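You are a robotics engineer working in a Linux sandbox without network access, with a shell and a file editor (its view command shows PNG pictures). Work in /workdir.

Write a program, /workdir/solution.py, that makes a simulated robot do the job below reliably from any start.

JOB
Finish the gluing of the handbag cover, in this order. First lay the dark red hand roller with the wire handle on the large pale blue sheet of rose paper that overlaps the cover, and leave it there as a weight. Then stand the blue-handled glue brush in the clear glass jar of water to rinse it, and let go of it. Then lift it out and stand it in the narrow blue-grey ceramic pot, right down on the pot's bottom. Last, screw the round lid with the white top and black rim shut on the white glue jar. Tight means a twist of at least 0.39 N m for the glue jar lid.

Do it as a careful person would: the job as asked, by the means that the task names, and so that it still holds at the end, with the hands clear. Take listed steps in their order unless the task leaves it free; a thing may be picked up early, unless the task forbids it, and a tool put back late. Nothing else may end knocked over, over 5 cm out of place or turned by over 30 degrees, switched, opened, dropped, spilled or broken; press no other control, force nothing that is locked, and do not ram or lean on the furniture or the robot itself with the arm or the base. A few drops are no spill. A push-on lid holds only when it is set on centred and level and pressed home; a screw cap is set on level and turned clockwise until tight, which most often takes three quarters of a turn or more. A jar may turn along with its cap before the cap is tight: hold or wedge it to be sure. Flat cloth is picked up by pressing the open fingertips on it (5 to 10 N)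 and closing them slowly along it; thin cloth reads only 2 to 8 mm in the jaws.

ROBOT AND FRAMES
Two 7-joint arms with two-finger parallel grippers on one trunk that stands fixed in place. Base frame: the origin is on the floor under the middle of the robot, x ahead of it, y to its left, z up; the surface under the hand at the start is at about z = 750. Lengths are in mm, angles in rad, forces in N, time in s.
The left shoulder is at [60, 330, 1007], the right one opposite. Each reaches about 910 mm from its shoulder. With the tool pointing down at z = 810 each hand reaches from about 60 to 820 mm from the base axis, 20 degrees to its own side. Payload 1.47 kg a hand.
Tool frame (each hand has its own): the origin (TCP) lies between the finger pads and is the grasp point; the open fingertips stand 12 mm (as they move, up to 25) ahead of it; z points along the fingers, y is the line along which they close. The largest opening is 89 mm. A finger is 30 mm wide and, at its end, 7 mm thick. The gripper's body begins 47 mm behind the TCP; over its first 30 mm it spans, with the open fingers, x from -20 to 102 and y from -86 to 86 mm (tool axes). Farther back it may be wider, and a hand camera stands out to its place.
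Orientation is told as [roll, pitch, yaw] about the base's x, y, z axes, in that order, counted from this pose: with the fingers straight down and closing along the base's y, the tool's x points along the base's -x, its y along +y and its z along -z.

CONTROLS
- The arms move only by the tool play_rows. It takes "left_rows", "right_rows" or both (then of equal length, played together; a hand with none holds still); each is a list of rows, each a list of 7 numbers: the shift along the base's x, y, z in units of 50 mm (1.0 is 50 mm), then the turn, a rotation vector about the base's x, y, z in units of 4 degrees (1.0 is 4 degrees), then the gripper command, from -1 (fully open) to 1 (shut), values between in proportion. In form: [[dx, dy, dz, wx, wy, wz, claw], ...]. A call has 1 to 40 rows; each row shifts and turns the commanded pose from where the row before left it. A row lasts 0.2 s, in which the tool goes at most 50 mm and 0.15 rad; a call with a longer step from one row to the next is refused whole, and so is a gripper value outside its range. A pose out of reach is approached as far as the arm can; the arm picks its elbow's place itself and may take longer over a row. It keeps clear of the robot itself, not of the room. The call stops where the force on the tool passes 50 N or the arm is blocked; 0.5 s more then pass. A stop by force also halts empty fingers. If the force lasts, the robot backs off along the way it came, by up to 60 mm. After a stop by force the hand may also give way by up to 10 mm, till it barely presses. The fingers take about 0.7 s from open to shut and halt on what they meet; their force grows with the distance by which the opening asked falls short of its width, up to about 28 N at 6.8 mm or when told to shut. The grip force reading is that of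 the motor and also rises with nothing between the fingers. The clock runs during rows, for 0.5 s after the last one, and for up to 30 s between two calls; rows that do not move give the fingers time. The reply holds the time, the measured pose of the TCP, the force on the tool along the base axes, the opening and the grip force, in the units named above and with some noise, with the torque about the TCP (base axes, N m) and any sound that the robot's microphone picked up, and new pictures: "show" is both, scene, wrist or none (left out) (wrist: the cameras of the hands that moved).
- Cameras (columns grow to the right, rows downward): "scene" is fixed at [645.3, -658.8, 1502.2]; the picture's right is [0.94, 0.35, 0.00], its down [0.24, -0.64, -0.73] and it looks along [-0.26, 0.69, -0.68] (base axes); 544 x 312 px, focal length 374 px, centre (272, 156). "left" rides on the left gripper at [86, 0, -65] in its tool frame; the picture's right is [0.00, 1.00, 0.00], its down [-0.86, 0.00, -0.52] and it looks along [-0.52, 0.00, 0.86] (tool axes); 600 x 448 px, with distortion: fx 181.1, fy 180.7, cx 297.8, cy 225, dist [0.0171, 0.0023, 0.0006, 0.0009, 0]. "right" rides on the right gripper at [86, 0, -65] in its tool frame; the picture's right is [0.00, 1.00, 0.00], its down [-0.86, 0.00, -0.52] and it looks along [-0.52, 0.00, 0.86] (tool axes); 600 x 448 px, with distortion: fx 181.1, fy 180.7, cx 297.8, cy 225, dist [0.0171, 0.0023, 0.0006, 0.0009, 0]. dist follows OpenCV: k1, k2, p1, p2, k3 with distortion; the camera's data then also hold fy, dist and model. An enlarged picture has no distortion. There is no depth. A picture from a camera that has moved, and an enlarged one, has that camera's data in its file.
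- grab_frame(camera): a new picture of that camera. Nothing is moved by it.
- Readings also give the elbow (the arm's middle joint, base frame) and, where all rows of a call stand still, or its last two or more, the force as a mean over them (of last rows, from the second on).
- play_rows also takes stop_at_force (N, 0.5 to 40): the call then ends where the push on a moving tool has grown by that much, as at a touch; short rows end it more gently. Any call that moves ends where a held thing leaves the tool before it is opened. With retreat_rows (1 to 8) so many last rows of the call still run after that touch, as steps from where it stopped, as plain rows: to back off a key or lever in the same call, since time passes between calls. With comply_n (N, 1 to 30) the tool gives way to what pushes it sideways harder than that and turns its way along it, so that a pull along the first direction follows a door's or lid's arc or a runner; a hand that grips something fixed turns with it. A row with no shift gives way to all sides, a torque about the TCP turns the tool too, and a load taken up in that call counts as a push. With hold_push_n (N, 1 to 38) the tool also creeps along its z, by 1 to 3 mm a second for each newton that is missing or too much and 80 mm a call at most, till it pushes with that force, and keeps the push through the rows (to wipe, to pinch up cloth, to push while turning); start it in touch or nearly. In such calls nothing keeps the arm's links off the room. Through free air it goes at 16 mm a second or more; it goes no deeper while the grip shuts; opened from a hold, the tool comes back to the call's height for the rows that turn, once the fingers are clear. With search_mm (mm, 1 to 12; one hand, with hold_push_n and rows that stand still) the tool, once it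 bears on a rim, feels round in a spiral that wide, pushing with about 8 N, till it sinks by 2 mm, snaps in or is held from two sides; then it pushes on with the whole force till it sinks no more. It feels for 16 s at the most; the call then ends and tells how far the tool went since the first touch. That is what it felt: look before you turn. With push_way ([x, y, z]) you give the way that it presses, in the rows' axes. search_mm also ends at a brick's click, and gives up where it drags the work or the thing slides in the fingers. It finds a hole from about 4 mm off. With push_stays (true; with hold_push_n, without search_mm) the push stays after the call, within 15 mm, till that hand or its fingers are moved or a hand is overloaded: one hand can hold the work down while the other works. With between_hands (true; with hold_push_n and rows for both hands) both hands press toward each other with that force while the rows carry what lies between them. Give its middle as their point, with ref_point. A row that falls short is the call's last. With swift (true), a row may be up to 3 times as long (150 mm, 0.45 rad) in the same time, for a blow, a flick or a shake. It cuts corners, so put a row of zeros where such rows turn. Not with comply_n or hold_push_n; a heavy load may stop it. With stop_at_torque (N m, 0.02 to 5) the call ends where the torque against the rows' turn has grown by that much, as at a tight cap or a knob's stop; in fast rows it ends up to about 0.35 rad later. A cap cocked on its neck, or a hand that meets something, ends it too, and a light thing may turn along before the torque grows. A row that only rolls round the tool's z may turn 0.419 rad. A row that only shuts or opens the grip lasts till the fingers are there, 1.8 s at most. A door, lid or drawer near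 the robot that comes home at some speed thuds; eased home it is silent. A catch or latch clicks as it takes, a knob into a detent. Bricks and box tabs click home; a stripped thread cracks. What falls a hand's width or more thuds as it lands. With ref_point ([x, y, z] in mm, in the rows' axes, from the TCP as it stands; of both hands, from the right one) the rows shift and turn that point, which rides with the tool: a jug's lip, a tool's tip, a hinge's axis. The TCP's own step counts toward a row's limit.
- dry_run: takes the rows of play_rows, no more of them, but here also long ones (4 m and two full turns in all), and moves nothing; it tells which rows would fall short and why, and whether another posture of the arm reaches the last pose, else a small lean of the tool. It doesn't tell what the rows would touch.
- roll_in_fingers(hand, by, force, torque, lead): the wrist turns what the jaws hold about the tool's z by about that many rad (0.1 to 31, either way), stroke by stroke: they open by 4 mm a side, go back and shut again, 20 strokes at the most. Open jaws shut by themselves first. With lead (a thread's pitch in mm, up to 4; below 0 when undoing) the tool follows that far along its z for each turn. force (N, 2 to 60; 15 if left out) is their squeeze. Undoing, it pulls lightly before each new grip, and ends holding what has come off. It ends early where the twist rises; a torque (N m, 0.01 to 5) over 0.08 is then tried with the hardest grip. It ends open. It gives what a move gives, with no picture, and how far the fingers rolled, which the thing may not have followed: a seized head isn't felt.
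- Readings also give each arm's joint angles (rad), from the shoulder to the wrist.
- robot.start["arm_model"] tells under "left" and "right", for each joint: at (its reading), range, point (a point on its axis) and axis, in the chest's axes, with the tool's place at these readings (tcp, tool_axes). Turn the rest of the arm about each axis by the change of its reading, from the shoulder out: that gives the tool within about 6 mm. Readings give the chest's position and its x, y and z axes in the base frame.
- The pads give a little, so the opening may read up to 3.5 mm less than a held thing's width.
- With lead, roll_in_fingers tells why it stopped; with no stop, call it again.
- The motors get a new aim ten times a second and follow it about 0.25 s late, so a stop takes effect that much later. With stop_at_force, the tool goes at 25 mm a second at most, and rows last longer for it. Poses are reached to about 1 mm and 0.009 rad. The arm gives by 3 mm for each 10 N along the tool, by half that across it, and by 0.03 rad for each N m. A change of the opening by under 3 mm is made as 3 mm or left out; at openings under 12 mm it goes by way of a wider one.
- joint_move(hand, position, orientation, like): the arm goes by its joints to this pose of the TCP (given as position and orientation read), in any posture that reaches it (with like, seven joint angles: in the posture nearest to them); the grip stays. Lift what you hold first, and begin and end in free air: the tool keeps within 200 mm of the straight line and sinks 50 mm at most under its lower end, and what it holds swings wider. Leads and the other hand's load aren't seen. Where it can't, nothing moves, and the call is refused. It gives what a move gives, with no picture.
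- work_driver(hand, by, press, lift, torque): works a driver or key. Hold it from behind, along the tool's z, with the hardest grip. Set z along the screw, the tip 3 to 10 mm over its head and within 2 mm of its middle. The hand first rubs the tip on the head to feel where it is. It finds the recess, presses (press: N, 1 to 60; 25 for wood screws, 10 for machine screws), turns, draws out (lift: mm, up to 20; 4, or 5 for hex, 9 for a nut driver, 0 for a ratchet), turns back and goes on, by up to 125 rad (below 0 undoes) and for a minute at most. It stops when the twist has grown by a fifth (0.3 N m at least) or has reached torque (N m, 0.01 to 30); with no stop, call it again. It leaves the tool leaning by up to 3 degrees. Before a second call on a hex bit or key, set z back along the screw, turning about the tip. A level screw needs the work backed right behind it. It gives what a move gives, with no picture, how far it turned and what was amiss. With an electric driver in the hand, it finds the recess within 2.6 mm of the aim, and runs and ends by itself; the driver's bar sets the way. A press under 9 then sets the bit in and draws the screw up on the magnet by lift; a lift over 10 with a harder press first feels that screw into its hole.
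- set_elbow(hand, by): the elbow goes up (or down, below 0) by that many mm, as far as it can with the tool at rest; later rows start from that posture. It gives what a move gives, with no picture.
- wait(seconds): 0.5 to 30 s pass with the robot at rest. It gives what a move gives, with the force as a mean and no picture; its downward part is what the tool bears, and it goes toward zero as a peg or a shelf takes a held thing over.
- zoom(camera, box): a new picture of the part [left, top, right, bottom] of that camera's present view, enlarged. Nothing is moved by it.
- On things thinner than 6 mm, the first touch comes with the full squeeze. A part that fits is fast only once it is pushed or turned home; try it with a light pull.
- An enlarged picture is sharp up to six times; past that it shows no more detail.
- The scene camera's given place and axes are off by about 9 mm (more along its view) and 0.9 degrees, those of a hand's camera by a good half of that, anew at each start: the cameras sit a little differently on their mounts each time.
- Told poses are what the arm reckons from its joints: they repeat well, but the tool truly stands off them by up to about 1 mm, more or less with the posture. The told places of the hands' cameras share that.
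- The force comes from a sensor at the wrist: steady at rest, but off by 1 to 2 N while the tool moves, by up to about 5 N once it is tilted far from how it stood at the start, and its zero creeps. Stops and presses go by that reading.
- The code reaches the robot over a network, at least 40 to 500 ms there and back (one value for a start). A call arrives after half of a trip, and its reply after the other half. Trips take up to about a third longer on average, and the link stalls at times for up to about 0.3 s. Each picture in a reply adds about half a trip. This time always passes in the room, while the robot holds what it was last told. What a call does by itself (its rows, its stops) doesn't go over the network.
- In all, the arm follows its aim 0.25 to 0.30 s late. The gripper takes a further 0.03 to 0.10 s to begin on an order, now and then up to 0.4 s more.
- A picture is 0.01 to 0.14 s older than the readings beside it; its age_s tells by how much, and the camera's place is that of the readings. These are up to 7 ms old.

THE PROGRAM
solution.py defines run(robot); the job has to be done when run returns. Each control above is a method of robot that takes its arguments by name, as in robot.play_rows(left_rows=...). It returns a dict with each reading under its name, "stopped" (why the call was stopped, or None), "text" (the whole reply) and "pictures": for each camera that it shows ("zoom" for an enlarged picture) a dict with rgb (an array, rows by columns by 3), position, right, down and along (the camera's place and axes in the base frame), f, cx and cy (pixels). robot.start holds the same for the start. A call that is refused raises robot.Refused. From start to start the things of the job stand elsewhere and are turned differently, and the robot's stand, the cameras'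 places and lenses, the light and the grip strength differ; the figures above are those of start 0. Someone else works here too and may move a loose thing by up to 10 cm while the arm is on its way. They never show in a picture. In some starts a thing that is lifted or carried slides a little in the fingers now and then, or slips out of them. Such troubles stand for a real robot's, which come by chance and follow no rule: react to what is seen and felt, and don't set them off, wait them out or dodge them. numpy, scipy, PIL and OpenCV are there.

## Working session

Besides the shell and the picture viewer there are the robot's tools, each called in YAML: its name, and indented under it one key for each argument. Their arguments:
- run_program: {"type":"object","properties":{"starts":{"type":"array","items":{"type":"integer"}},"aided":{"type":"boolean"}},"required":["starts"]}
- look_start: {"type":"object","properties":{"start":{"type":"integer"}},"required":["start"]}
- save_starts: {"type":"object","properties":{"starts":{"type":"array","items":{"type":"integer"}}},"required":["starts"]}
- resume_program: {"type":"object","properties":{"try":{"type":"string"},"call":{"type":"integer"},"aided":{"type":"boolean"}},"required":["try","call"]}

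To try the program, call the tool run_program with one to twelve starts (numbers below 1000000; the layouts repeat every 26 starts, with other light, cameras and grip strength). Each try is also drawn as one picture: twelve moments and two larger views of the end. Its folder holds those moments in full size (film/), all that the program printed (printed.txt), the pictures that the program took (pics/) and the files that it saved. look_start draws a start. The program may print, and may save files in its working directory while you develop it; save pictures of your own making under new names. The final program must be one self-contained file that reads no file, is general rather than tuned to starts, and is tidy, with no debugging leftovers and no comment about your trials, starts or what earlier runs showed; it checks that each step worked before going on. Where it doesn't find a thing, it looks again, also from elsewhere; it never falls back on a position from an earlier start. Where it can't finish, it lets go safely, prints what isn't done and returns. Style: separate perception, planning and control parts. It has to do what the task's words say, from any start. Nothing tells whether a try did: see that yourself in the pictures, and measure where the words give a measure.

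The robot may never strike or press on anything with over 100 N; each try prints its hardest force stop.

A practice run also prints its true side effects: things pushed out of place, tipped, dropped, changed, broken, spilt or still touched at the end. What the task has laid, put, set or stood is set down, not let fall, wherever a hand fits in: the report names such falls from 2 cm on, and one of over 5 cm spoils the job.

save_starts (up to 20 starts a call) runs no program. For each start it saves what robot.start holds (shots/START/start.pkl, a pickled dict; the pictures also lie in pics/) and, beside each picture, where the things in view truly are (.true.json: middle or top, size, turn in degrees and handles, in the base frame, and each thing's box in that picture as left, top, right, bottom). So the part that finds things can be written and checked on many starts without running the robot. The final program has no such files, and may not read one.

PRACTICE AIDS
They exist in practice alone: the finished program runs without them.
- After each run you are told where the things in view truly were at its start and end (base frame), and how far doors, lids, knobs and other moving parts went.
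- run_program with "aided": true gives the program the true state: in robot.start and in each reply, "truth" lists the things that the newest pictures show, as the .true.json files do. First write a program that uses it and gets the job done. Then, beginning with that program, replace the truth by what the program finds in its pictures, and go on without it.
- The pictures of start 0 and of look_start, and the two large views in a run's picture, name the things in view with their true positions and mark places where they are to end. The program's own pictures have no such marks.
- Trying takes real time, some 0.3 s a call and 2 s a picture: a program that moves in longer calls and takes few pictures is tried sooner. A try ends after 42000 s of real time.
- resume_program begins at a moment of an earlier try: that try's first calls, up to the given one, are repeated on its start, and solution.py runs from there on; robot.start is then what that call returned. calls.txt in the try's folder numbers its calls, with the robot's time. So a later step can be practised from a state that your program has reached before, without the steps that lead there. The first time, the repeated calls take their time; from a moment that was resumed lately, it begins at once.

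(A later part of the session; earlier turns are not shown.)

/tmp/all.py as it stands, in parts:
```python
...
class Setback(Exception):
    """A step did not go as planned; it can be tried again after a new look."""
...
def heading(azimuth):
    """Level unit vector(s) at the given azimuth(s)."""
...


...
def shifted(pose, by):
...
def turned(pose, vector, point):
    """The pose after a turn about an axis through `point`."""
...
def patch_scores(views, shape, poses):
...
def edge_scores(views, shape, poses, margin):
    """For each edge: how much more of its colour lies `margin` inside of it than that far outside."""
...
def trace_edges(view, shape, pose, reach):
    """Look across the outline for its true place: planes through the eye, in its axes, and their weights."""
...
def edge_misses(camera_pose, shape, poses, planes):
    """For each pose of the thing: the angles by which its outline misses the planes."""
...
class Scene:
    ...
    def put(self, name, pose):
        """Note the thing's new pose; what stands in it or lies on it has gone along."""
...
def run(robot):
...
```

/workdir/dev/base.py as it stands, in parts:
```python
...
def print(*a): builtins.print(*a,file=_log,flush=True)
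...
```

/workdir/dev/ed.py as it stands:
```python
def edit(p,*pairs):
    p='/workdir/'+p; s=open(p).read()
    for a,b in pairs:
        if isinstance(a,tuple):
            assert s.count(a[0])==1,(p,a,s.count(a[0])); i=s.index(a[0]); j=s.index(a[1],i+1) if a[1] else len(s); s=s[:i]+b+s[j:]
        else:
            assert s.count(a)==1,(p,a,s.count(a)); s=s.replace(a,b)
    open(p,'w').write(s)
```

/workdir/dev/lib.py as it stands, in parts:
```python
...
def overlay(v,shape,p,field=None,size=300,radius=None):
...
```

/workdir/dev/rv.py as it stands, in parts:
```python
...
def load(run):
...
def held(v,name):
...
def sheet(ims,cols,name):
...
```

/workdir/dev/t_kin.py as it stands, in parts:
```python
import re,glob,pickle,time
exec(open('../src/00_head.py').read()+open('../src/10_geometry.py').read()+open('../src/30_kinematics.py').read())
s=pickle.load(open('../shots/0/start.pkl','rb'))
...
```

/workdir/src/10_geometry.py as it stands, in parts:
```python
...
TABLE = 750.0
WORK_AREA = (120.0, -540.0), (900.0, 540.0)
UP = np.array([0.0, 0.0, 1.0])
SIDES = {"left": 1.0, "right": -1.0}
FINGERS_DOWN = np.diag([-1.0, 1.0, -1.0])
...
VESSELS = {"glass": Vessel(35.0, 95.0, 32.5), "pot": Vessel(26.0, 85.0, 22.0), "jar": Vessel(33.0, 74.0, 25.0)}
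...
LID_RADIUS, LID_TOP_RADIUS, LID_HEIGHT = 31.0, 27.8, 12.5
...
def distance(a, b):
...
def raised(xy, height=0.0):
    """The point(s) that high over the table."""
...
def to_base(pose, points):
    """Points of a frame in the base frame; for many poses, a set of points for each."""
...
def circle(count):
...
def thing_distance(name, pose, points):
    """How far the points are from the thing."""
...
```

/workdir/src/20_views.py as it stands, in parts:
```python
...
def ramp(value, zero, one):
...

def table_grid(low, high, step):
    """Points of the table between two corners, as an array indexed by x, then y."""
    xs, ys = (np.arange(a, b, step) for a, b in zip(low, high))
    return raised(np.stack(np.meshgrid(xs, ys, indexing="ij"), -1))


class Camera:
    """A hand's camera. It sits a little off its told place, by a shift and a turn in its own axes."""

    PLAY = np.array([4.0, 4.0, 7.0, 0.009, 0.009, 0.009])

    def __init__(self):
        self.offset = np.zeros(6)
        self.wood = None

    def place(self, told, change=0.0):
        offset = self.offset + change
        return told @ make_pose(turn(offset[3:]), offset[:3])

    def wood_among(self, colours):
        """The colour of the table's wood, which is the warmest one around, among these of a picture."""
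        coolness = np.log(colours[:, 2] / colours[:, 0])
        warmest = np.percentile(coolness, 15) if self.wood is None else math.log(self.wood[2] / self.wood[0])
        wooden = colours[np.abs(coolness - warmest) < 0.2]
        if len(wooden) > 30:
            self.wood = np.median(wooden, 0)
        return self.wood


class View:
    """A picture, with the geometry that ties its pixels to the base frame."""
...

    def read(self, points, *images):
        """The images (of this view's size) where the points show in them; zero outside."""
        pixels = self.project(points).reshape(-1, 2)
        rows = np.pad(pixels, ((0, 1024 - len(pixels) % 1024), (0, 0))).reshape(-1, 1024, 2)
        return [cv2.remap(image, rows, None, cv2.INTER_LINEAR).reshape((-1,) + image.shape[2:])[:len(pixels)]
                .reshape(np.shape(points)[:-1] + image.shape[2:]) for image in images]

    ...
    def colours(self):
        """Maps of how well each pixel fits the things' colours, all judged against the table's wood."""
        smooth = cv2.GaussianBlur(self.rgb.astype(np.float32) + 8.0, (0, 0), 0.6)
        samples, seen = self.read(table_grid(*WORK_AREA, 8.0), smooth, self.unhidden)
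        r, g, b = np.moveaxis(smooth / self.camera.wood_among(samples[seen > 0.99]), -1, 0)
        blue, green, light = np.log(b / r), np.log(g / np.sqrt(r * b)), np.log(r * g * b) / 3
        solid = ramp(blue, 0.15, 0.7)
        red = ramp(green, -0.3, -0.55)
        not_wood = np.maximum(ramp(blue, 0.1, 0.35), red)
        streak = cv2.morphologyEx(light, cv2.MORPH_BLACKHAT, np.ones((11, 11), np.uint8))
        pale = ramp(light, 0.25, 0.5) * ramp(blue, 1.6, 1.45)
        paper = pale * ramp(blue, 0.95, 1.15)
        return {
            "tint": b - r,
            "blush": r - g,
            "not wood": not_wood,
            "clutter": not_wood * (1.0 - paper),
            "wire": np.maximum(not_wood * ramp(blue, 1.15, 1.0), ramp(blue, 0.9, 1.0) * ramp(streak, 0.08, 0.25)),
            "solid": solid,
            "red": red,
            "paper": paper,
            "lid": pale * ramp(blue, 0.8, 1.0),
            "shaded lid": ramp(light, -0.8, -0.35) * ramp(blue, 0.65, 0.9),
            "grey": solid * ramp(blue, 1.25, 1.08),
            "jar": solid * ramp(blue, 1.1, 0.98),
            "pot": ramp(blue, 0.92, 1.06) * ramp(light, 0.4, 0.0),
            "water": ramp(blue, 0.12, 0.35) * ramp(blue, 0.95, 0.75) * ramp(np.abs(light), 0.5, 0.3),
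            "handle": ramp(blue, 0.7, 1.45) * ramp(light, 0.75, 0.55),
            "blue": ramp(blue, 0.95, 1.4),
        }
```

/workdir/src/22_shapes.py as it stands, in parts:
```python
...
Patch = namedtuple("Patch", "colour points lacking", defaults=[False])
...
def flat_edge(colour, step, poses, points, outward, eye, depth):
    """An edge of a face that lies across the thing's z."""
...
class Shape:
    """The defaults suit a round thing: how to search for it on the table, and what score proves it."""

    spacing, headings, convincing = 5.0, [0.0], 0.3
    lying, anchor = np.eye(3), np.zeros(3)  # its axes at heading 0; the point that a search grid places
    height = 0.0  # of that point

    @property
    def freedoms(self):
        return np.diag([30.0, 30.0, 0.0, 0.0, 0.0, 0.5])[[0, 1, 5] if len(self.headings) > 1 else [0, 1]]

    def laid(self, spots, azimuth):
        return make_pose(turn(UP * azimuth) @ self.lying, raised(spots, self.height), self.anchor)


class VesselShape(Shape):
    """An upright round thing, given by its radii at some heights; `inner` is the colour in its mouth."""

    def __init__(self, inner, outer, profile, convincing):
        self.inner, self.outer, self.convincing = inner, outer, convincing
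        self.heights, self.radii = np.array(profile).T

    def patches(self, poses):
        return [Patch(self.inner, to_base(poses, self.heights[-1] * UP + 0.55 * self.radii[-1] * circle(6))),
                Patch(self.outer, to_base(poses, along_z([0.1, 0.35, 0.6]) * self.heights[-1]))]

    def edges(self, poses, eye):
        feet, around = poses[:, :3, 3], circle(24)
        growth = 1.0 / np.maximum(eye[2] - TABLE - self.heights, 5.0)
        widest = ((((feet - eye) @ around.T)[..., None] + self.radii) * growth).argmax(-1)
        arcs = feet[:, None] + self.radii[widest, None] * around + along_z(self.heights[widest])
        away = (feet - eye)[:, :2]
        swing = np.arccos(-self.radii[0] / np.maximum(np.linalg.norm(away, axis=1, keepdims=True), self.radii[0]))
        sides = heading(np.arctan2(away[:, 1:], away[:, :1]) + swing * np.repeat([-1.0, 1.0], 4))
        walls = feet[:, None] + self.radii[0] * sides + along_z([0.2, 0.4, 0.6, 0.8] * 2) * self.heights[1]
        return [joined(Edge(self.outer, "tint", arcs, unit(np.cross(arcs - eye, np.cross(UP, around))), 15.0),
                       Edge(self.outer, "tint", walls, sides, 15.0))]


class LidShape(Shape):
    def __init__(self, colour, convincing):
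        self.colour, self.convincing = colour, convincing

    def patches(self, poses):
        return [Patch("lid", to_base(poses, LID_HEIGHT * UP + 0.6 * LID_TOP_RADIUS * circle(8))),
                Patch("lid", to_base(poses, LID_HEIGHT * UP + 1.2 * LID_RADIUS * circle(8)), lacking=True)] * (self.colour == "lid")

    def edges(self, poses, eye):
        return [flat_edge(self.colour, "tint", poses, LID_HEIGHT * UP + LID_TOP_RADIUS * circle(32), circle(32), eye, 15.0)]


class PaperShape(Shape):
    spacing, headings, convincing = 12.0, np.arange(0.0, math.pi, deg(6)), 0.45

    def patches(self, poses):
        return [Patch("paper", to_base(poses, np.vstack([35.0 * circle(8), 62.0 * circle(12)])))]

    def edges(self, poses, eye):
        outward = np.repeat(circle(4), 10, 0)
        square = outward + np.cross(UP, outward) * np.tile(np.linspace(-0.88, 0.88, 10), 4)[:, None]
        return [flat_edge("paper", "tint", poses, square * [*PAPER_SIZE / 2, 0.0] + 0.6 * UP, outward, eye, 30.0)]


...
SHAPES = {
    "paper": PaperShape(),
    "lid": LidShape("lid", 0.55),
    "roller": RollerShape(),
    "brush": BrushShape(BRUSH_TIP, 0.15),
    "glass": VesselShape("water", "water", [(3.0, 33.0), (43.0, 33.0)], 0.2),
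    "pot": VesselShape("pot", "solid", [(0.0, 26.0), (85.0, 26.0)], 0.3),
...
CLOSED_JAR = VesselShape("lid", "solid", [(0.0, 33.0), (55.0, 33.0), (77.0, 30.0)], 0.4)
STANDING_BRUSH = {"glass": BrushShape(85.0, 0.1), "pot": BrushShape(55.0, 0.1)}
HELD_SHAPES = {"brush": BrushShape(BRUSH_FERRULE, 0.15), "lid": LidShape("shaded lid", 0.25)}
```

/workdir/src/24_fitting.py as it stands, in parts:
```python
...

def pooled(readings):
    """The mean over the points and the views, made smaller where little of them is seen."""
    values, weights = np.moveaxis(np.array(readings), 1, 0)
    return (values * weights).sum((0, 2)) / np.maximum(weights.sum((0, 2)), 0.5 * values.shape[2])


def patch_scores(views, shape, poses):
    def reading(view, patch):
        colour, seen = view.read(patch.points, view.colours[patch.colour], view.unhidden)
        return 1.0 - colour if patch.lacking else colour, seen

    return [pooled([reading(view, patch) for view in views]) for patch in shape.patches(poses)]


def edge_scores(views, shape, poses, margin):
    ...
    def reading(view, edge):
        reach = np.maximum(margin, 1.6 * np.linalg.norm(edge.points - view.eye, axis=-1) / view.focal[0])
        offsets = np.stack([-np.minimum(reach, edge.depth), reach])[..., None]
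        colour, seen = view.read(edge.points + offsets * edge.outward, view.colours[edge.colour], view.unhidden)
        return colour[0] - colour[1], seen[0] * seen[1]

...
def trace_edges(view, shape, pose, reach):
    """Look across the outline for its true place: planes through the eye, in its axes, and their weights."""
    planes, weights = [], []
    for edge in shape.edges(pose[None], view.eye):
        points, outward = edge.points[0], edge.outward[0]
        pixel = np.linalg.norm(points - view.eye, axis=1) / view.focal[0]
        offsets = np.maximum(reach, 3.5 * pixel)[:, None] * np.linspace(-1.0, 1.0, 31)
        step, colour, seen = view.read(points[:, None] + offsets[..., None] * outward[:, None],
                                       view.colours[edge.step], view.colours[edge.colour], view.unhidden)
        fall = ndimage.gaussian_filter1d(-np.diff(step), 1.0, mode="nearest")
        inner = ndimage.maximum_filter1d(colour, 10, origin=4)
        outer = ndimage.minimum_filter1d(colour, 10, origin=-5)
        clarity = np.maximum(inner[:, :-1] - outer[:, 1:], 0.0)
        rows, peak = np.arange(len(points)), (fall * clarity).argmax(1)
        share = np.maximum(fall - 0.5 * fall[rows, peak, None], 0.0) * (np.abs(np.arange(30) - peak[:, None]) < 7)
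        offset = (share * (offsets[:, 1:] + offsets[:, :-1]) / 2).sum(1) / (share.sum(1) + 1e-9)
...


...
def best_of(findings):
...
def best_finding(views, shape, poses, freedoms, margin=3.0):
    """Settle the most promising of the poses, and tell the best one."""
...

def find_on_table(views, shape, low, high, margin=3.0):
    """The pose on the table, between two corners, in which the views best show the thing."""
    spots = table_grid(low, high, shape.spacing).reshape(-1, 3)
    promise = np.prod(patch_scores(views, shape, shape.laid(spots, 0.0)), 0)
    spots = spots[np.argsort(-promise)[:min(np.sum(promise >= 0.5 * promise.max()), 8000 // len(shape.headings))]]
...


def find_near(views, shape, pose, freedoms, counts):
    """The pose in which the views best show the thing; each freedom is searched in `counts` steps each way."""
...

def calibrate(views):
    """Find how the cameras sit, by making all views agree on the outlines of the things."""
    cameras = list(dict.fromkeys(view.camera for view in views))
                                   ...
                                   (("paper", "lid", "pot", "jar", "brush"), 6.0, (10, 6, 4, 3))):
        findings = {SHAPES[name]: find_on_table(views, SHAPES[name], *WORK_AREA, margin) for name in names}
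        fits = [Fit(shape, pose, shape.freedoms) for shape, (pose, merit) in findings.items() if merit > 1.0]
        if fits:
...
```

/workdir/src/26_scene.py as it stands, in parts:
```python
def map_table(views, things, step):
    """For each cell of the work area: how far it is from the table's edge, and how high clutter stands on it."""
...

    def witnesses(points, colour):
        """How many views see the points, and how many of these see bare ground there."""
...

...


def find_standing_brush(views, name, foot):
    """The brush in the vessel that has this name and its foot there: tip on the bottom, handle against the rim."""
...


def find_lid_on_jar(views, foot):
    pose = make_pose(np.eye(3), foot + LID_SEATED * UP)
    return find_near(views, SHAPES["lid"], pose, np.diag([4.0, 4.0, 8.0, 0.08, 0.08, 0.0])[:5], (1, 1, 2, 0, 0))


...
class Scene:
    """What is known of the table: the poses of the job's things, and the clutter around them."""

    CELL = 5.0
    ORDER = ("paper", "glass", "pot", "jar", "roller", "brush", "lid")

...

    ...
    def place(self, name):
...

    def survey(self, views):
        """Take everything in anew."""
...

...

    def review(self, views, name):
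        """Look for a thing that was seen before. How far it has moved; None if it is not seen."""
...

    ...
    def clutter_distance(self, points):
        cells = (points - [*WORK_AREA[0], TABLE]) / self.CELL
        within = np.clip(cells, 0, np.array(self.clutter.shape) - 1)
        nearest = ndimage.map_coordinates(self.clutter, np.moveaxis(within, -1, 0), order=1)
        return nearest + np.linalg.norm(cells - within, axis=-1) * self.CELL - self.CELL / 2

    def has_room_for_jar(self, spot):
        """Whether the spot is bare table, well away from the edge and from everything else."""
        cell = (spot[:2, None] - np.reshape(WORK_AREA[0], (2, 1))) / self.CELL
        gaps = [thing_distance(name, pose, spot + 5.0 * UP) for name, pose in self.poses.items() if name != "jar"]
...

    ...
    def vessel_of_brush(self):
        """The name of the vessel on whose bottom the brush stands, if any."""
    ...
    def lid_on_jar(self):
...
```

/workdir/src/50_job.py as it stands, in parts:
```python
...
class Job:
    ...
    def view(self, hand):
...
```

View /workdir/v/rv.png

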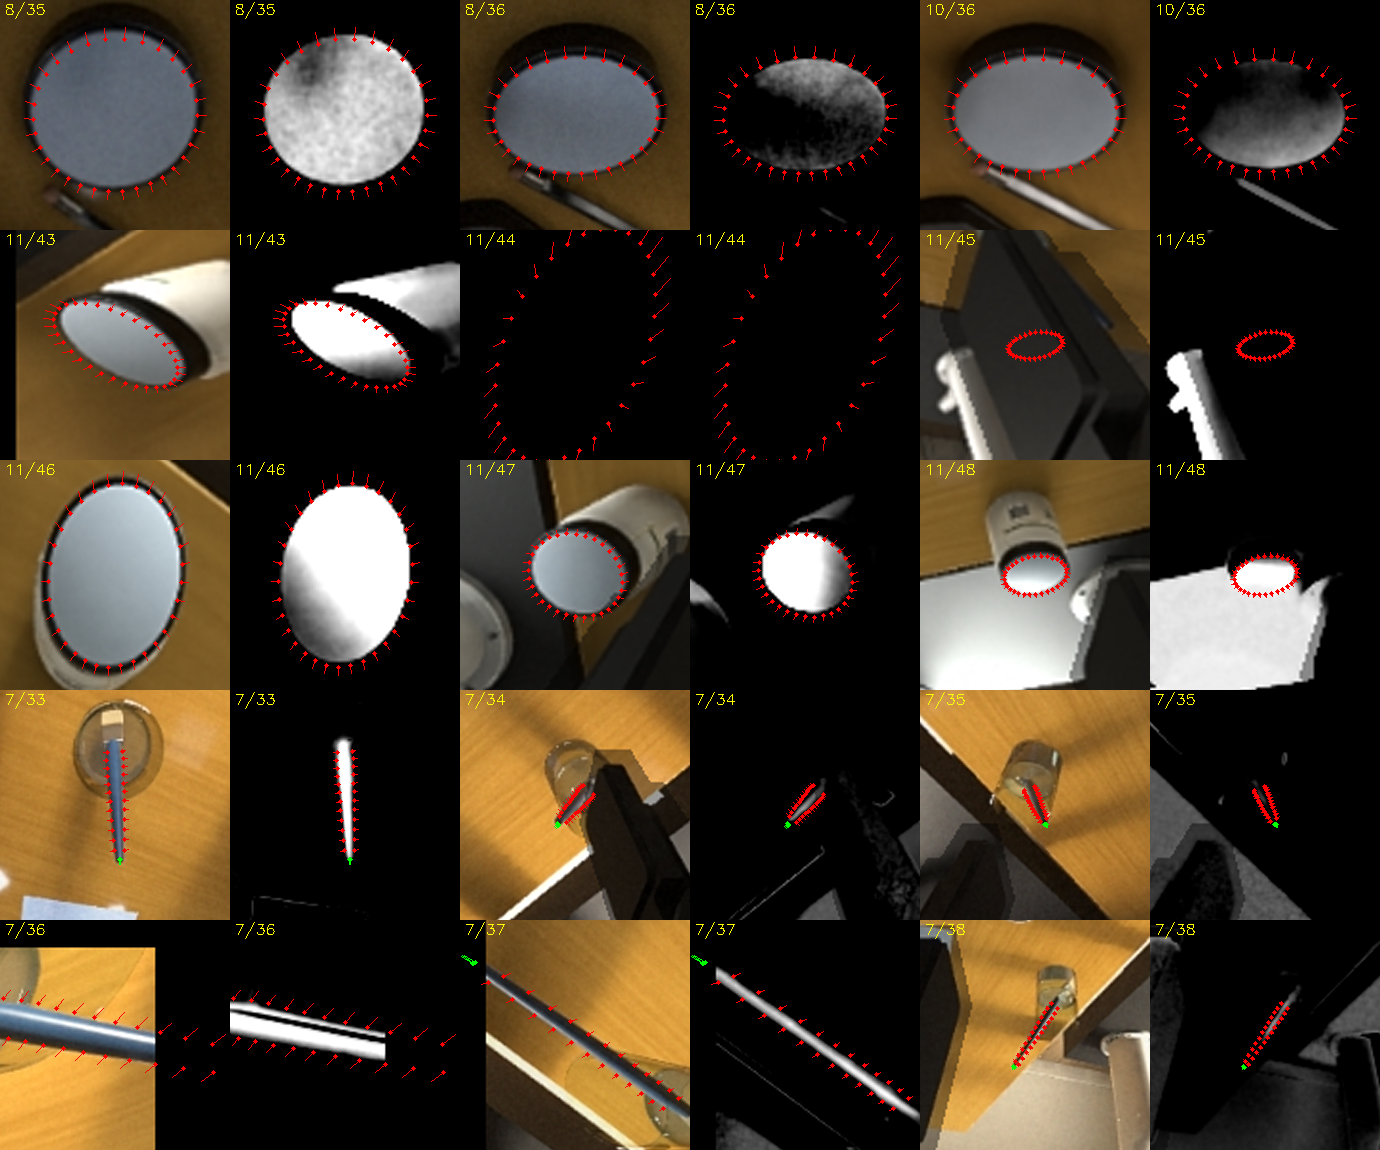

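```bash
cd /workdir/dev; nproc; python - <<'E'
from ed import edit
edit('src/10_geometry.py',
('WORK_AREA = (120.0, -540.0), (900.0, 540.0)\n','WORK_AREA = (120.0, -540.0), (900.0, 540.0)\nCELL = 5.0\n'))
edit('src/20_views.py',
(('def table_grid','class Camera'),'''@cache
def table_grid():
    """The cells of the work area as points at the table's height, indexed by x, then y."""
    xs, ys = (np.arange(low, high, CELL) for low, high in zip(*WORK_AREA))
    return raised(np.stack(np.meshgrid(xs, ys, indexing="ij"), -1))


'''),
('    def read(self, points, *images):','''    def grain(self, points):
        """How large a pixel is at the points."""
        return np.linalg.norm(points - self.eye, axis=-1) / self.focal[0]

    def sees(self, point):
        return self.read(point[None], self.unhidden)[0][0] > 0.5

    def read(self, points, *images):'''),
('table_grid(*WORK_AREA, 8.0)','table_grid()[::2, ::2]'),
('''            "water":''','''            "glass": ramp(blue, 0.12, 0.35) * ramp(blue, 1.2, 1.05) * ramp(np.abs(light), 0.7, 0.5),
            "water":'''))
edit('src/22_shapes.py',
('spacing, headings, convincing = 5.0, [0.0], 0.3','stride, headings, convincing = 1, [0.0], 0.3'),
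('spacing, headings, convincing = 12.0,','stride, headings, convincing = 2,'),
('VesselShape("water", "water",','VesselShape("water", "glass",'),
(('class LidShape','    def edges(self, poses, eye):\n        return [flat_edge(self.colour'),'''class LidShape(Shape):
    """The lid's white top; where it lies `alone`, nothing round it has that colour."""

    def __init__(self, colour, alone, convincing):
        self.colour, self.alone, self.convincing = colour, alone, convincing

    def patches(self, poses):
        top = Patch(self.colour, to_base(poses, LID_HEIGHT * UP + 0.6 * LID_TOP_RADIUS * circle(8)))
        around = Patch(self.colour, to_base(poses, LID_HEIGHT * UP + 1.2 * LID_RADIUS * circle(8)), lacking=True)
        return [top, around] if self.alone else [top]

'''),
('LidShape("lid", 0.55)','LidShape("lid", True, 0.55)'),
('STANDING_BRUSH = {','SHADED_LID = LidShape("shaded lid", True, 0.55)\nLID_ON_JAR = LidShape("lid", False, 0.3)\nSTANDING_BRUSH = {'),
('LidShape("shaded lid", 0.25)','LidShape("shaded lid", False, 0.25)'))
edit('src/24_fitting.py',
(('def pooled','def patch_scores'),'''def pooled(readings):
    """The mean over the points and the views. Sharp views count more; it is made smaller where little is seen."""
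    values, seen, grain = np.moveaxis(np.array(readings), 1, 0)
    weights = seen / (2.0 + grain ** 2)
    coverage = np.minimum(seen.sum((0, 2)) / (0.5 * values.shape[2]), 1.0)
    return coverage * (values * weights).sum((0, 2)) / (weights.sum((0, 2)) + 1e-6)


'''),
('if patch.lacking else colour, seen','if patch.lacking else colour, seen, view.grain(patch.points)'),
('        reach = np.maximum(margin, 1.6 * np.linalg.norm(edge.points - view.eye, axis=-1) / view.focal[0])\n','        grain = view.grain(edge.points)\n        reach = np.maximum(margin, 1.6 * grain)\n'),
('seen[0] * seen[1]','seen[0] * seen[1], grain'),
('        pixel = np.linalg.norm(points - view.eye, axis=1) / view.focal[0]\n',''),
('3.5 * pixel','3.5 * view.grain(points)'),
(('def find_on_table','    promise ='),'''def find_on_table(views, shape, area, margin=3.0):
    """The pose in which the views best show the thing, on those cells of the table that `area` marks."""
    some = (slice(None, None, shape.stride),) * 2
    spots = table_grid()[some][area[some]]
'''),
('def calibrate(views):','def calibrate(views, area):'),
('*WORK_AREA, margin','area, margin'))
edit('src/26_scene.py',
(('def map_table','def find_standing_brush'),'''def witnesses(views, points, colour):
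    """How many views see each point, and how many of these see bare ground there, without the colour."""
    maps = [view.read(points, cv2.dilate(view.colours[colour], np.ones((2, 2))), view.unhidden) for view in views]
    filled, seen = np.moveaxis(np.array(maps), 1, 0)
    return (seen > 0.99).sum(0), ((seen > 0.99) & (filled < 0.4)).sum(0)


def map_table(views):
    """For each cell of the work area: how far inside of the table's edge it lies."""
    seen, bare = witnesses(views, table_grid(), "not wood")
    wooden = ndimage.binary_opening((bare > 0.6 * seen), iterations=2).astype(np.uint8)
    if wooden.mean() < 0.1:
        raise Setback("the table is not to be seen")
    table = cv2.fillConvexPoly(np.zeros_like(wooden), cv2.convexHull(cv2.findNonZero(wooden)), 1)
    return ndimage.distance_transform_edt(table) * CELL


def map_clutter(views, area, things):
    """For a stack of cells over each one of the table: how far it is from whatever stands there besides the things."""
    grid, standing = table_grid(), area.copy()
    for name, pose in things.items():
        standing &= thing_distance(name, pose, grid + 6.0 * UP) > 9.0
    heights = np.zeros(standing.shape)
    for level in np.arange(3.0, 160.0, CELL):
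        if not standing.any():
            break
        seen, bare = witnesses(views, grid[standing] + level * UP, "clutter")
        standing[standing] = (seen > 0) & (bare == 0)
        heights[standing] = level + CELL / 2
    return (ndimage.distance_transform_edt(np.arange(0.0, 220.0, CELL) >= heights[..., None]) * CELL).astype(np.float32)


'''),
('find_near(views, SHAPES["lid"], pose','find_near(views, LID_ON_JAR, pose'),
('    CELL = 5.0\n',''),
(('    def survey(self, views):','    def review(self'),'''    @property
    def area(self):
        """The cells of the table on which a thing can be."""
        return self.inland > 10.0

    def survey(self, views):
        """Take everything in anew."""
        self.poses, self.inland = {}, map_table(views)
        calibrate(views, self.area)
        for name in self.ORDER:
            finding = self._search(views, name)
            if finding.merit > 1.0:
                self.poses[name] = finding.pose
        self.clutter = map_clutter(views, self.area, self.poses)

    def _search(self, views, name):
        findings = [find_on_table(views, SHAPES[name], self.area)]
        if name == "brush":
            findings += [find_standing_brush(views, vessel, self.place(vessel)) for vessel in STANDING_BRUSH if vessel in self.poses]
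        if name == "jar":
            findings.append(find_on_table(views, CLOSED_JAR, self.area))
        if name == "lid" and "jar" in self.poses:
            findings.append(find_lid_on_jar(views, self.place("jar")))
        return best_of(findings)

    def _trace(self, views, name):
        """The thing where it was or else, if that place is in sight, around there."""
        vessel = self.vessel_of_brush()
        if name == "brush" and vessel:
            self.review(views, vessel)
            return find_standing_brush(views, vessel, self.place(vessel))
        if name == "lid" and self.lid_on_jar():
            return find_lid_on_jar(views, self.place("jar"))
        shape = SHADED_LID if name == "lid" else CLOSED_JAR if name == "jar" and self.lid_on_jar() else SHAPES[name]
        finding, spot = best_finding(views, shape, self[name][None], shape.freedoms), to_base(self[name], shape.anchor)
        if finding.merit < 1.2 and any(view.sees(spot) for view in views):
            around = find_on_table(views, shape, self.area & (np.linalg.norm(table_grid() - spot, axis=-1) < 125.0))
            if around.merit > max(1.0, 1.8 * finding.merit):
                return around
        return finding

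'''),
('/ self.CELL\n        within','/ CELL\n        within'),
('* self.CELL - self.CELL / 2','* CELL - CELL / 2'),
('(2, 1))) / self.CELL','(2, 1))) / CELL'))
edit('src/50_job.py',('        calibrate(views)\n',''))
E
cat > t_sv.py <<'E'
# all logged surveys: merits, errors, best false merit
from rv import *
import re, multiprocessing as mp
TN={'paper':'rose paper','lid':'glue jar lid','roller':'brayer roller','brush':'glue brush','glass':'rinsing jar','pot':'brush pot','jar':'glue jar'}
def centre(name,pose):
    return to_base(pose,{'brush':55.5*UP,'roller':11*UP,'lid':6.25*UP,'paper':0*UP}.get(name,UP*VESSELS[name].height/2 if name in VESSELS else 0))
def one(run):
    R=pickle.load(open(run+'/views.pkl','rb')); out=[]
    idx=[int(m) for m in re.findall(r'survey v (\d+)',open(run+'/log.txt').read())]
    if len(idx)>5: idx=idx[:4]+idx[-1:]
    C={s:Camera() for s in SIDES}
    for a in idx:
        V=[View(r['pic'],C[r['side']],r['tool'],r['gap']) for r in R[a:a+6]]; T=R[min(a+5,len(R)-1)]['truth']
        S=Scene(); M={}; old=S._search
        def se(views,name):
            f=old(views,name); M[name]=f; return f
        S._search=se; S.survey(V); row={}
        for n,f in M.items():
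            t=T.get(TN[n]); e=distance(centre(n,f.pose),t['centre']) if t and 'centre' in t else np.nan
            spot=to_base(f.pose,SHAPES[n].anchor)
            false=find_on_table(V,SHAPES[n],S.area&(np.linalg.norm(table_grid()-spot,axis=-1)>(130 if n in('paper','brush','roller') else 50))).merit
            if n=='brush': false=max([false]+[find_standing_brush(V,x,S.place(x)).merit for x in('glass','pot') if x in S.poses and x!=S.vessel_of_brush()])
            if n=='lid' and not S.lid_on_jar() and 'jar' in S.poses: row['nolid']=(np.nan,np.nan,find_lid_on_jar(V,S.place('jar')).merit)
            row[n+('_'+S.vessel_of_brush() if n=='brush' and S.vessel_of_brush() else '_on' if n=='lid' and f.pose[2,3]>790 else '')]=(f.merit,e,false)
        g=table_grid()[S.inland>0]
        out.append((os.path.basename(run),a,row,(g[:,0].min(),g[:,1].min(),g[:,1].max())))
    return out
if __name__=='__main__':
    runs=[d for p in sys.argv[1:] for d in sorted(glob.glob(f'/workdir/runs/{p}*')) if os.path.exists(d+'/views.pkl')]
    with mp.Pool(os.cpu_count()) as P: res=sum(P.map(one,runs,1),[])
    print(len(res),'surveys; table',sorted(set((r[3][0]) for r in res)),sorted(set((r[3][1]) for r in res)),sorted(set((r[3][2]) for r in res)))
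    for n in sorted({n for r in res for n in r[2]}):
        A=np.array([r[2][n] for r in res if n in r[2]]); L=[f'{r[0][:3]}/{r[0][9:]}:{r[1]}' for r in res if n in r[2]]
        f=lambda c,s:' '.join(f'{A[i,c]:.2f}({L[i]})' for i in np.argsort(s*np.nan_to_num(A[:,c]))[:2])
        print(f'{n:12s} n{len(A)} merit med {np.nanmedian(A[:,0]):.1f} low {f(0,1)} | err med {np.nanmedian(A[:,1]):.1f} {f(1,-1)} | false {f(2,-1)}')
E
export OMP_NUM_THREADS=1; time python t_sv.py 010 011 2>&1 | grep -v Warn
```

```text
2
  print(f'{n:12s} n{len(A)} merit med {np.nanmedian(A[:,0]):.1f} low {f(0,1)} | err med {np.nanmedian(A[:,1]):.1f} {f(1,-1)} | false {f(2,-1)}')
47 surveys; table [np.float64(175.0), np.float64(180.0), np.float64(185.0), np.float64(230.0), np.float64(235.0), np.float64(285.0)] [np.float64(-540.0)] [np.float64(535.0)]
brush        n22 merit med 2.3 low 2.05(011/10:0) 2.07(011/6:25) | err med 1.5 3.10(011/26:0) 2.95(011/6:25) | false 0.89(011/6:0) 0.89(011/9:0)
brush_glass  n6 merit med 2.6 low 1.43(011/7:33) 2.39(010/1:24) | err med 2.1 2.76(011/27:45) 2.44(011/7:67) | false 0.68(011/7:22) 0.29(011/27:45)
brush_pot    n19 merit med 3.8 low 2.58(010/1:48) 3.02(011/28:39) | err med 3.2 5.78(010/2:38) 4.20(010/4:38) | false 0.86(011/10:51) 0.64(010/3:40)
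glass        n47 merit med 3.8 low 1.88(011/7:33) 1.97(011/7:67) | err med 1.2 3.60(011/26:0) 2.84(010/2:0) | false 1.29(011/10:0) 1.09(011/12:0)
jar          n47 merit med 2.1 low 1.56(011/11:49) 1.59(011/11:103) | err med 1.1 3.14(011/10:38) 2.89(011/10:51) | false 1.11(010/4:38) 1.07(011/10:38)
lid          n30 merit med 1.8 low 1.71(011/7:0) 1.72(011/7:39) | err med 1.4 3.12(011/6:25) 3.12(011/6:119) | false 0.63(011/8:38) 0.45(011/6:49)
lid_on       n17 merit med 2.7 low 1.55(011/11:55) 1.78(011/11:49) | err med 2.0 4.47(011/8:51) 4.03(011/10:51) | false 0.72(011/26:39) 0.55(011/8:51)
nolid        n30 merit med nan low nan(010/1:0) nan(010/1:24) | err med nan nan(010/1:0) nan(010/1:24) | false 0.05(011/6:25) 0.04(011/8:38)
paper        n47 merit med 1.6 low 1.14(011/28:0) 1.16(011/28:39) | err med 1.6 2.47(011/10:51) 2.19(011/6:25) | false 0.80(010/4:38) 0.76(011/9:52)
pot          n47 merit med 2.4 low 1.47(011/28:39) 1.69(010/2:38) | err med 1.8 6.88(010/2:38) 4.14(011/26:0) | false 1.27(010/2:38) 1.09(011/29:39)
roller       n47 merit med 3.9 low 3.11(010/4:0) 3.13(011/9:0) | err med 1.9 3.67(011/6:0) 3.26(011/5:0) | false 0.00(011/5:0) 0.00(010/4:0)
real	2m23.441s
user	4m27.217s
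sys	0m11.629s
```

```bash
cd /workdir/dev; cat > t_ph.py <<'E'
from rv import *
ims=[]
def add(v,shape,p,field,label,radius=None):
    for f in (None,field):
        im=overlay(v,shape,p,f,size=200,radius=radius); cv2.putText(im,label,(4,14),0,0.5,(255,255,0),1); ims.append(im)
    print(label,[round(float(x[0]),2) for x in patch_scores([v],shape,p[None])+edge_scores([v],shape,p[None],3.0)])
V=load('011_start28')
for i in (0,1,2,3): add(V[i],SHAPES['paper'],held(V[6],'paper'),'paper',f'28/{i}')
for i in range(39,45):
    if V[i].sees(held(V[38],'pot')[:3,3]): add(V[i],SHAPES['pot'],held(V[38],'pot'),'pot',f'28/{i}')
V=load('010_start2')
for i in range(38,44):
    if V[i].sees(held(V[37],'pot')[:3,3]): add(V[i],SHAPES['pot'],held(V[37],'pot'),'pot',f'2/{i}')
S=Scene(); S.survey(V[38:44]); f=find_on_table(V[38:44],SHAPES['pot'],S.area&(np.linalg.norm(table_grid()-S.place('pot'),axis=-1)>50)); print(f.pose[:3,3],S.place('pot'),S.place('jar'),held(V[37],'pot')[:3,3])
for i in range(38,44):
    if V[i].sees(f.pose[:3,3]) and len(ims)<32: add(V[i],SHAPES['pot'],f.pose,'pot',f'false 2/{i}')
sheet(ims,8,'rv')
E
python t_ph.py
```

```text
28/0 [0.98, 0.84]
28/1 [0.91, 0.77]
28/2 [0.96, 0.76]
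28/3 [0.46, 0.49]
28/39 [0.0, 1.0, 0.86]
28/42 [0.52, 1.0, 0.41]
28/43 [1.0, 1.0, 0.33]
28/44 [1.0, 1.0, 0.33]
2/38 [0.0, 1.0, 0.76]
2/41 [0.65, 1.0, 0.41]
2/42 [1.0, 1.0, 0.27]
2/43 [0.98, 1.0, 0.34]
[718.7 331.7 750. ] [ 204.2 -259.2  750. ] [ 378.9 -100.1  750. ] [ 207.7 -258.   750. ]
false 2/38 [0.55, 1.0, 0.43]
false 2/43 [0.0, 0.67, 0.6]
```

View /workdir/v/rv.png

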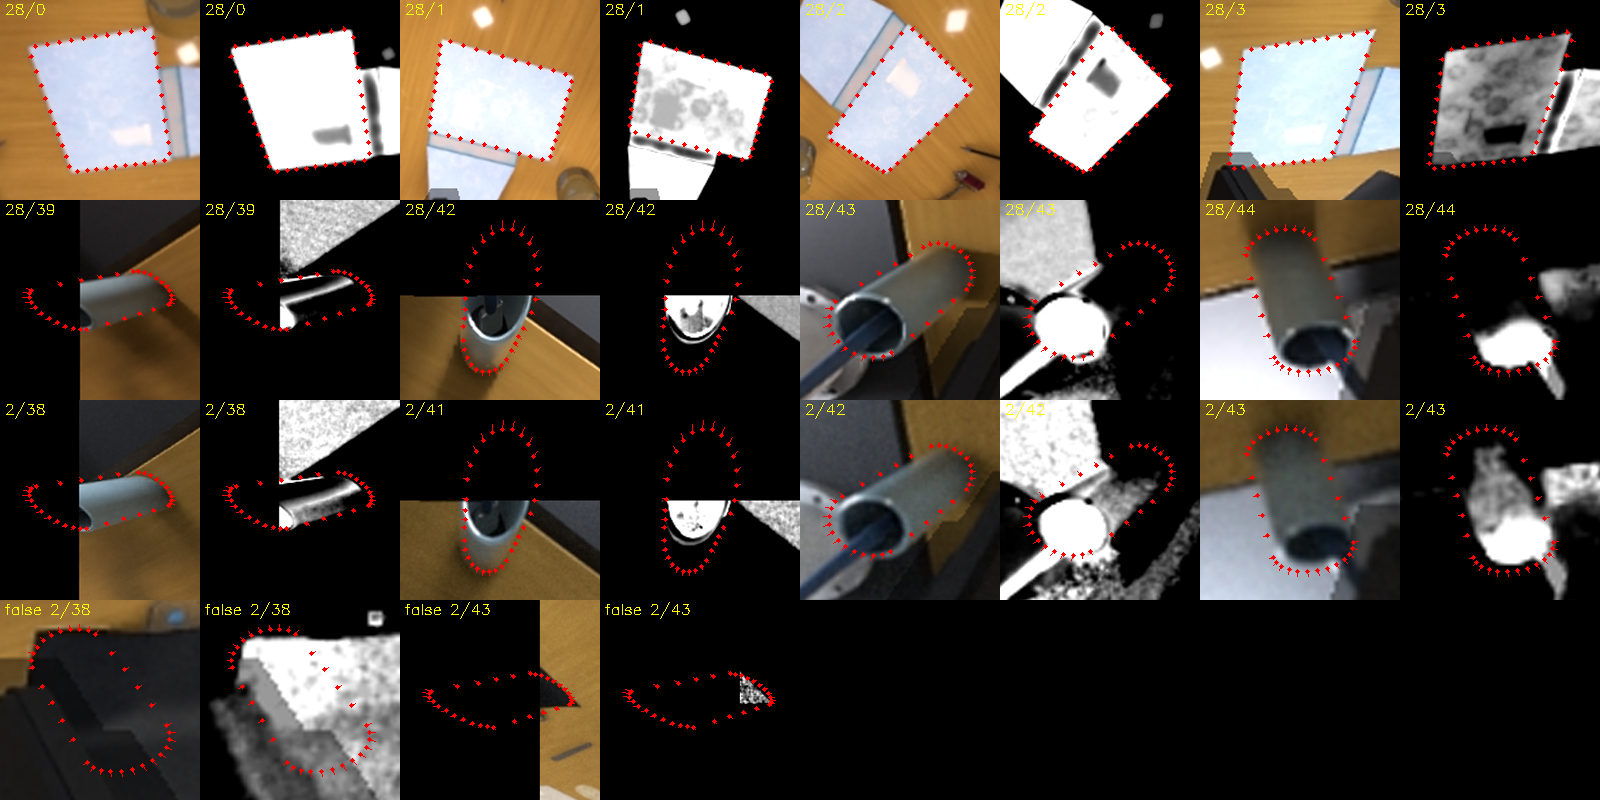

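```bash
cd /workdir/dev; python - <<'E'
from ed import edit
edit('src/24_fitting.py',('(0.5 * values.shape[2]), 1.0)','(0.5 * values.shape[2] * math.sqrt(len(values))), 1.0)'))
edit('src/20_views.py',('''            "paper": paper,''','''            "paper": np.maximum(paper, pale * ramp(smooth[..., 2], 240.0, 258.0) * ramp(blue, 0.6, 0.8)),'''))
E
cat > t_rv.py <<'E'
# logged reviews, with the prior left as it was or displaced
from rv import *
from t_sv import TN, centre
import re, multiprocessing as mp
def one(run):
    V=load(os.path.basename(run)); log=open(run+'/log.txt').read(); out=[]; rng=np.random.default_rng(1)
    inland=map_table(V[:6]); seen=set()
    for name,idx in re.findall(r'review (\w+) v \[([\d, ]+)\]',log)[:26]:
        idx=[int(i) for i in idx.split(',')]; views=[V[i] for i in idx]; P=views[0].rec['poses']; T=views[-1].rec['truth']
        if name not in P or TN[name] not in T or distance(centre(name,P[name]),T[TN[name]]['centre'])>(25 if name!='brush' else 70): continue
        for size in (0,rng.uniform(10,40),rng.uniform(40,100)):
            S=Scene(); S.inland=inland; S.poses=dict(P); who=S.vessel_of_brush() if name=='brush' and S.vessel_of_brush() else name
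            if size: S.put(who,turned(shifted(P[who],size*heading(rng.uniform(0,7))),UP*rng.uniform(-.3,.3)*(who not in VESSELS),P[who][:3,3]))
            m=S.review(views,name); e=distance(centre(name,S[name]),T[TN[name]]['centre'])
            out.append((name+('_in' if who!=name else ''),0 if not size else 1 if size<40 else 2,m is None,e,f'{run[14:17]}/{run[23:]}:{idx[0]}',any(v.sees(P[who][:3,3]+20*UP) for v in views)))
    return out
if __name__=='__main__':
    runs=[d for p in sys.argv[1:] for d in sorted(glob.glob(f'/workdir/runs/{p}*')) if os.path.exists(d+'/views.pkl')]
    with mp.Pool(2) as P: res=sum(P.map(one,runs,1),[])
    for n in sorted({r[0] for r in res}):
        for k in range(3):
            A=[r for r in res if r[:2]==(n,k)]; F=sorted([r for r in A if not r[2]],key=lambda r:-r[3]); N=[r for r in A if r[2] and r[5]]
            print(f'{n:9s} {k} n{len(A)} none {len(A)-len(F)} (in sight {len(N)}: {[r[4] for r in N[:3]]}) med {np.median([r[3] for r in F]):.1f} >7mm {sum(r[3]>7 for r in F)}',' '.join(f'{r[3]:.0f}({r[4]})' for r in F[:4]))
E
export OMP_NUM_THREADS=1; time python t_sv.py 010 011 2>&1 | grep -E "^(paper|pot|glass|jar|brush)"; time python t_rv.py 010 011
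```

```text
brush        n22 merit med 2.3 low 2.05(011/10:0) 2.07(011/6:25) | err med 1.5 3.10(011/26:0) 2.95(011/6:25) | false 0.89(011/9:0) 0.74(011/6:0)
brush_glass  n6 merit med 2.6 low 1.44(011/7:33) 2.40(010/1:24) | err med 2.1 2.78(011/27:45) 2.45(011/7:67) | false 0.68(011/7:22) 0.29(011/27:45)
brush_pot    n19 merit med 3.8 low 2.11(011/28:39) 2.54(010/2:38) | err med 3.4 5.73(010/2:38) 4.49(010/4:38) | false 0.72(011/10:51) 0.35(011/8:51)
glass        n47 merit med 3.8 low 1.88(011/7:33) 1.98(011/7:67) | err med 1.2 3.60(011/26:0) 2.86(010/2:0) | false 1.30(011/10:0) 1.11(011/12:0)
jar          n47 merit med 2.1 low 1.56(011/11:49) 1.59(011/11:103) | err med 1.1 3.13(011/10:38) 2.87(011/10:0) | false 0.91(010/4:38) 0.88(011/10:38)
paper        n47 merit med 1.7 low 1.55(011/27:27) 1.56(011/7:39) | err med 1.6 2.47(011/10:51) 2.19(011/6:25) | false 0.81(010/4:38) 0.76(011/9:52)
pot          n47 merit med 2.4 low 1.49(011/28:39) 1.69(010/2:38) | err med 1.9 6.85(010/2:38) 4.10(011/26:0) | false 0.84(011/29:39) 0.72(011/5:0)
brush     0 n48 none 0 (in sight 0: []) med 1.5 >7mm 6 16(011/27:23) 15(011/27:11) 15(011/27:14) 15(011/27:22)
brush     1 n48 none 0 (in sight 0: []) med 1.6 >7mm 5 22(010/3:12) 15(011/27:11) 15(011/27:14) 15(011/27:22)
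brush     2 n48 none 5 (in sight 5: ['010/1:10', '011/11:10', '011/27:10']) med 1.5 >7mm 3 15(011/27:11) 15(011/27:22) 15(011/27:26) 4(011/27:13)
brush_in  0 n64 none 2 (in sight 2: ['011/9:23', '011/9:32']) med 1.7 >7mm 0 6(011/29:29) 5(011/9:26) 5(010/2:29) 4(011/8:17)
brush_in  1 n64 none 3 (in sight 3: ['011/12:17', '011/9:20', '011/9:32']) med 1.8 >7mm 2 32(011/9:23) 22(011/12:23) 6(011/29:29) 5(011/9:26)
brush_in  2 n64 none 3 (in sight 3: ['011/12:23', '011/27:40', '011/9:32']) med 1.8 >7mm 1 32(011/9:23) 6(011/29:29) 5(011/9:26) 5(010/2:29)
glass     0 n92 none 20 (in sight 0: []) med 2.5 >7mm 0 5(010/2:17) 5(011/9:16) 5(010/2:16) 4(011/9:26)
glass     1 n92 none 21 (in sight 1: ['011/12:23']) med 3.0 >7mm 4 11(011/10:20) 10(011/9:20) 8(011/7:16) 7(011/11:20)
glass     2 n92 none 30 (in sight 10: ['010/2:17', '010/4:17', '011/10:17']) med 2.4 >7mm 0 5(011/9:16) 5(010/2:16) 4(010/3:25) 4(011/9:26)
jar       0 n42 none 0 (in sight 0: []) med 1.1 >7mm 0 2(010/2:32) 2(011/11:34) 2(011/11:35) 2(010/2:34)
jar       1 n42 none 3 (in sight 3: ['011/10:46', '011/11:34', '011/12:33']) med 1.2 >7mm 0 3(011/8:34) 2(010/2:32) 2(011/11:35) 2(010/2:34)
jar       2 n42 none 15 (in sight 15: ['010/1:42', '011/10:33', '011/10:44']) med 1.2 >7mm 0 2(010/2:32) 2(011/11:35) 2(010/2:34) 2(011/8:34)
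lid       0 n27 none 2 (in sight 0: []) med 1.9 >7mm 1 7(011/11:40) 4(011/10:36) 4(011/10:35) 3(010/4:36)
lid       1 n27 none 2 (in sight 0: []) med 1.9 >7mm 1 7(011/11:40) 4(011/10:36) 4(011/10:35) 3(010/4:36)
lid       2 n27 none 2 (in sight 0: []) med 1.9 >7mm 1 7(011/11:40) 4(011/10:36) 4(011/10:35) 3(010/4:36)
paper     0 n17 none 0 (in sight 0: []) med 1.4 >7mm 0 2(011/9:8) 2(011/8:8) 2(010/3:8) 2(011/26:8)
paper     1 n17 none 15 (in sight 15: ['010/2:8', '010/3:8', '010/4:8']) med 1.1 >7mm 0 1(010/3:10) 1(010/1:8)
paper     2 n17 none 6 (in sight 6: ['010/3:8', '011/11:8', '011/26:8']) med 1.4 >7mm 0 2(011/8:8) 1(011/7:8) 1(011/12:8) 1(010/2:8)
pot       0 n28 none 2 (in sight 1: ['011/11:26']) med 1.9 >7mm 0 5(011/11:30) 4(010/1:39) 3(010/2:29) 3(010/1:36)
pot       1 n28 none 3 (in sight 2: ['010/3:28', '011/11:26']) med 2.0 >7mm 0 5(011/11:30) 4(010/1:39) 3(010/1:36) 3(010/2:29)
pot       2 n28 none 10 (in sight 9: ['010/3:28', '010/4:26', '011/10:26']) med 2.2 >7mm 0 5(011/11:30) 4(010/1:39) 3(010/1:36) 3(010/2:29)
roller    0 n48 none 0 (in sight 0: []) med 1.0 >7mm 0 2(011/6:9) 2(011/26:9) 2(011/27:9) 2(011/28:9)
roller    1 n48 none 0 (in sight 0: []) med 1.0 >7mm 0 5(010/1:6) 2(011/6:9) 2(011/27:9) 2(011/26:9)
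roller    2 n48 none 0 (in sight 0: []) med 1.1 >7mm 0 2(011/6:9) 2(011/26:9) 2(011/27:9) 2(011/28:9)
real	2m43.610s
user	4m57.142s
sys	0m13.307s

real	0m16.507s
user	0m29.414s
sys	0m1.767s
```

```bash
cd /workdir/dev; cat > t_ph.py <<'E'
from rv import *
ims=[]
def add(v,shape,p,field,label,radius=None):
    for f in (None,field):
        im=overlay(v,shape,p,f,size=260,radius=radius); cv2.putText(im,label,(4,14),0,0.5,(255,255,0),1); ims.append(im)
    print(label,[round(float(x[0]),2) for x in patch_scores([v],shape,p[None])+edge_scores([v],shape,p[None],3.0)])
V=load('011_start27'); sh=SHAPES['brush']
for i in (11,14,22):
    p=held(V[i],'brush'); f=best_finding([V[i]],sh,p[None],sh.freedoms); print(p[:3,3],f.pose[:3,3],f.merit)
    for r in (9,6,3):
        pl,w=trace_edges(V[i],sh,p,r); m=edge_misses(V[i].pose,sh,p[None],pl)[0]; print(r,(m*1000)[24:].round(),w[24:].round(1))
V=load('011_start9')
for i in (23,25,32,34):
    vs='glass' if i<30 else 'pot'
    add(V[i],SHAPES[vs],held(V[i],vs),SHAPES[vs].inner,f'9/{i}'); add(V[i],STANDING_BRUSH[vs],held(V[i],'brush'),'handle',f'9/{i}')
V=load('011_start11'); add(V[26],SHAPES['pot'],held(V[26],'pot'),'pot','11/26')
sheet(ims,6,'rv')
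E
python t_ph.py; grep -n -E "v \[(2[0-9]|3[0-5])" ../runs/011_start9/log.txt | cut -c1-150
```

```text
[ 320.4 -155.8  759.7] [ 320.5 -153.6  759.7] 0.04147030244151854
9 [ 15.  15.  14.  11.  11.  10. -16.  -0.   0.  -3.  -0.  -0.   0.   0.  -0.] [1. 1. 1. 0. 0. 0. 1. 0. 0. 1. 0. 0. 0. 0. 0.]
6 [ 15.  14.  14.  11.  10.  10. -16.  -0.   0.  -4.  -0.  -0.   0.   0.  -0.] [1. 1. 1. 1. 1. 1. 1. 0. 0. 1. 0. 0. 0. 0. 0.]
3 [ 15.  14.  15.  10.  11.  10. -16.  -0.   0.  -4.  -0.  -0.   0.   0.  -0.] [1. 1. 0. 1. 1. 1. 1. 0. 0. 1. 0. 0. 0. 0. 0.]
[ 320.4 -155.8  759.7] [ 320.3 -153.2  759.7] 0.4658933259864216
9 [ 16.  16.  16.  12.  11.  11. -20.   0.   0.  -1.   0.   0.   0.   0.   0.] [1. 1. 1. 0. 0. 0. 1. 0. 0. 1. 0. 0. 0. 0. 0.]
6 [ 16.  16.  16.  12.  11.  10. -20.   0.   0.  -1.   0.   0.   0.   0.   0.] [1. 1. 1. 1. 1. 1. 1. 0. 0. 1. 0. 0. 0. 0. 0.]
3 [ 16.  15.  15.  11.  11.  11. -20.   0.   0.  -1.   0.   0.   0.   0.   0.] [1. 1. 1. 1. 1. 1. 1. 0. 0. 1. 0. 0. 0. 0. 0.]
[ 320.3 -155.2  759.7] [ 320.1 -152.1  759.7] 0.04023070523473826
9 [ 20.  19.  20.   9.   9.   8. -22.   0.  -0.   3.  -0.  -0.   0.   0.   0.] [1. 1. 1. 0. 0. 0. 1. 0. 0. 1. 0. 0. 0. 0. 0.]
6 [ 19.  19.  19.   9.   9.   8. -22.   0.  -0.   3.  -0.  -0.   0.   0.   0.] [1. 1. 1. 1. 1. 1. 1. 0. 0. 1. 0. 0. 0. 0. 0.]
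3 [ 17.  17.  17.   9.   9.   9. -22.   0.  -0.   2.  -0.  -0.   0.   0.   0.] [0. 0. 0. 1. 1. 1. 1. 0. 0. 1. 0. 0. 0. 0. 0.]
9/23 [0.99, 1.0, 0.58]
9/23 [0.77, 0.84]
9/25 [1.0, 0.87, 0.67]
9/25 [0.54, 0.7]
9/32 [0.06, 1.0, 0.1]
9/32 [0.75, 0.89]
9/34 [0.0, 0.0, 0.0]
9/34 [0.6, 0.68]
11/26 [0.06, 1.0, 0.74]
24:148  review glass v [20, 22] moved 2.7 m2.90 err[ 1.6 -1.5  0.5] 
25:148  review brush v [20, 22] moved 1.9 m4.19 err[-0.6 -0.2 -1.4] [550.  327.3 877.9] az138/31.6
26:150  review glass v [23, 25] moved 1.5 m2.25 err[ 2.8 -2.5  0.5] 
27:150  review brush v [23, 25] moved 89.3 m0.67 err[-27.2  17.7   1.3] [478.1 380.  881. ] az-33/30.6
29:176  review glass v [26, 28] moved 6.6 m1.74 err[2.3 4.  0.5] 
30:176  review brush v [26, 28] moved 88.5 m3.63 err[ 2.2  4.2 -0.1] [552.3 332.  879.5] az138/31.0
32:194  review glass v [29, 31] moved 6.2 m2.55 err[ 1.8 -2.2  0.5] 
33:194  review brush v [29, 31] moved 5.8 m4.63 err[-0.3 -0.9 -0.8] [550.2 326.7 878.6] az138/31.4
34:196  review glass v [32, 34] moved 0.9 m2.01 err[ 2.6 -2.4  0.5] 
35:196  review brush v [32, 34] moved None m0.55 err[ 0.5 -1.2 -0.8] [551.  326.5 878.6] az138/31.4
```

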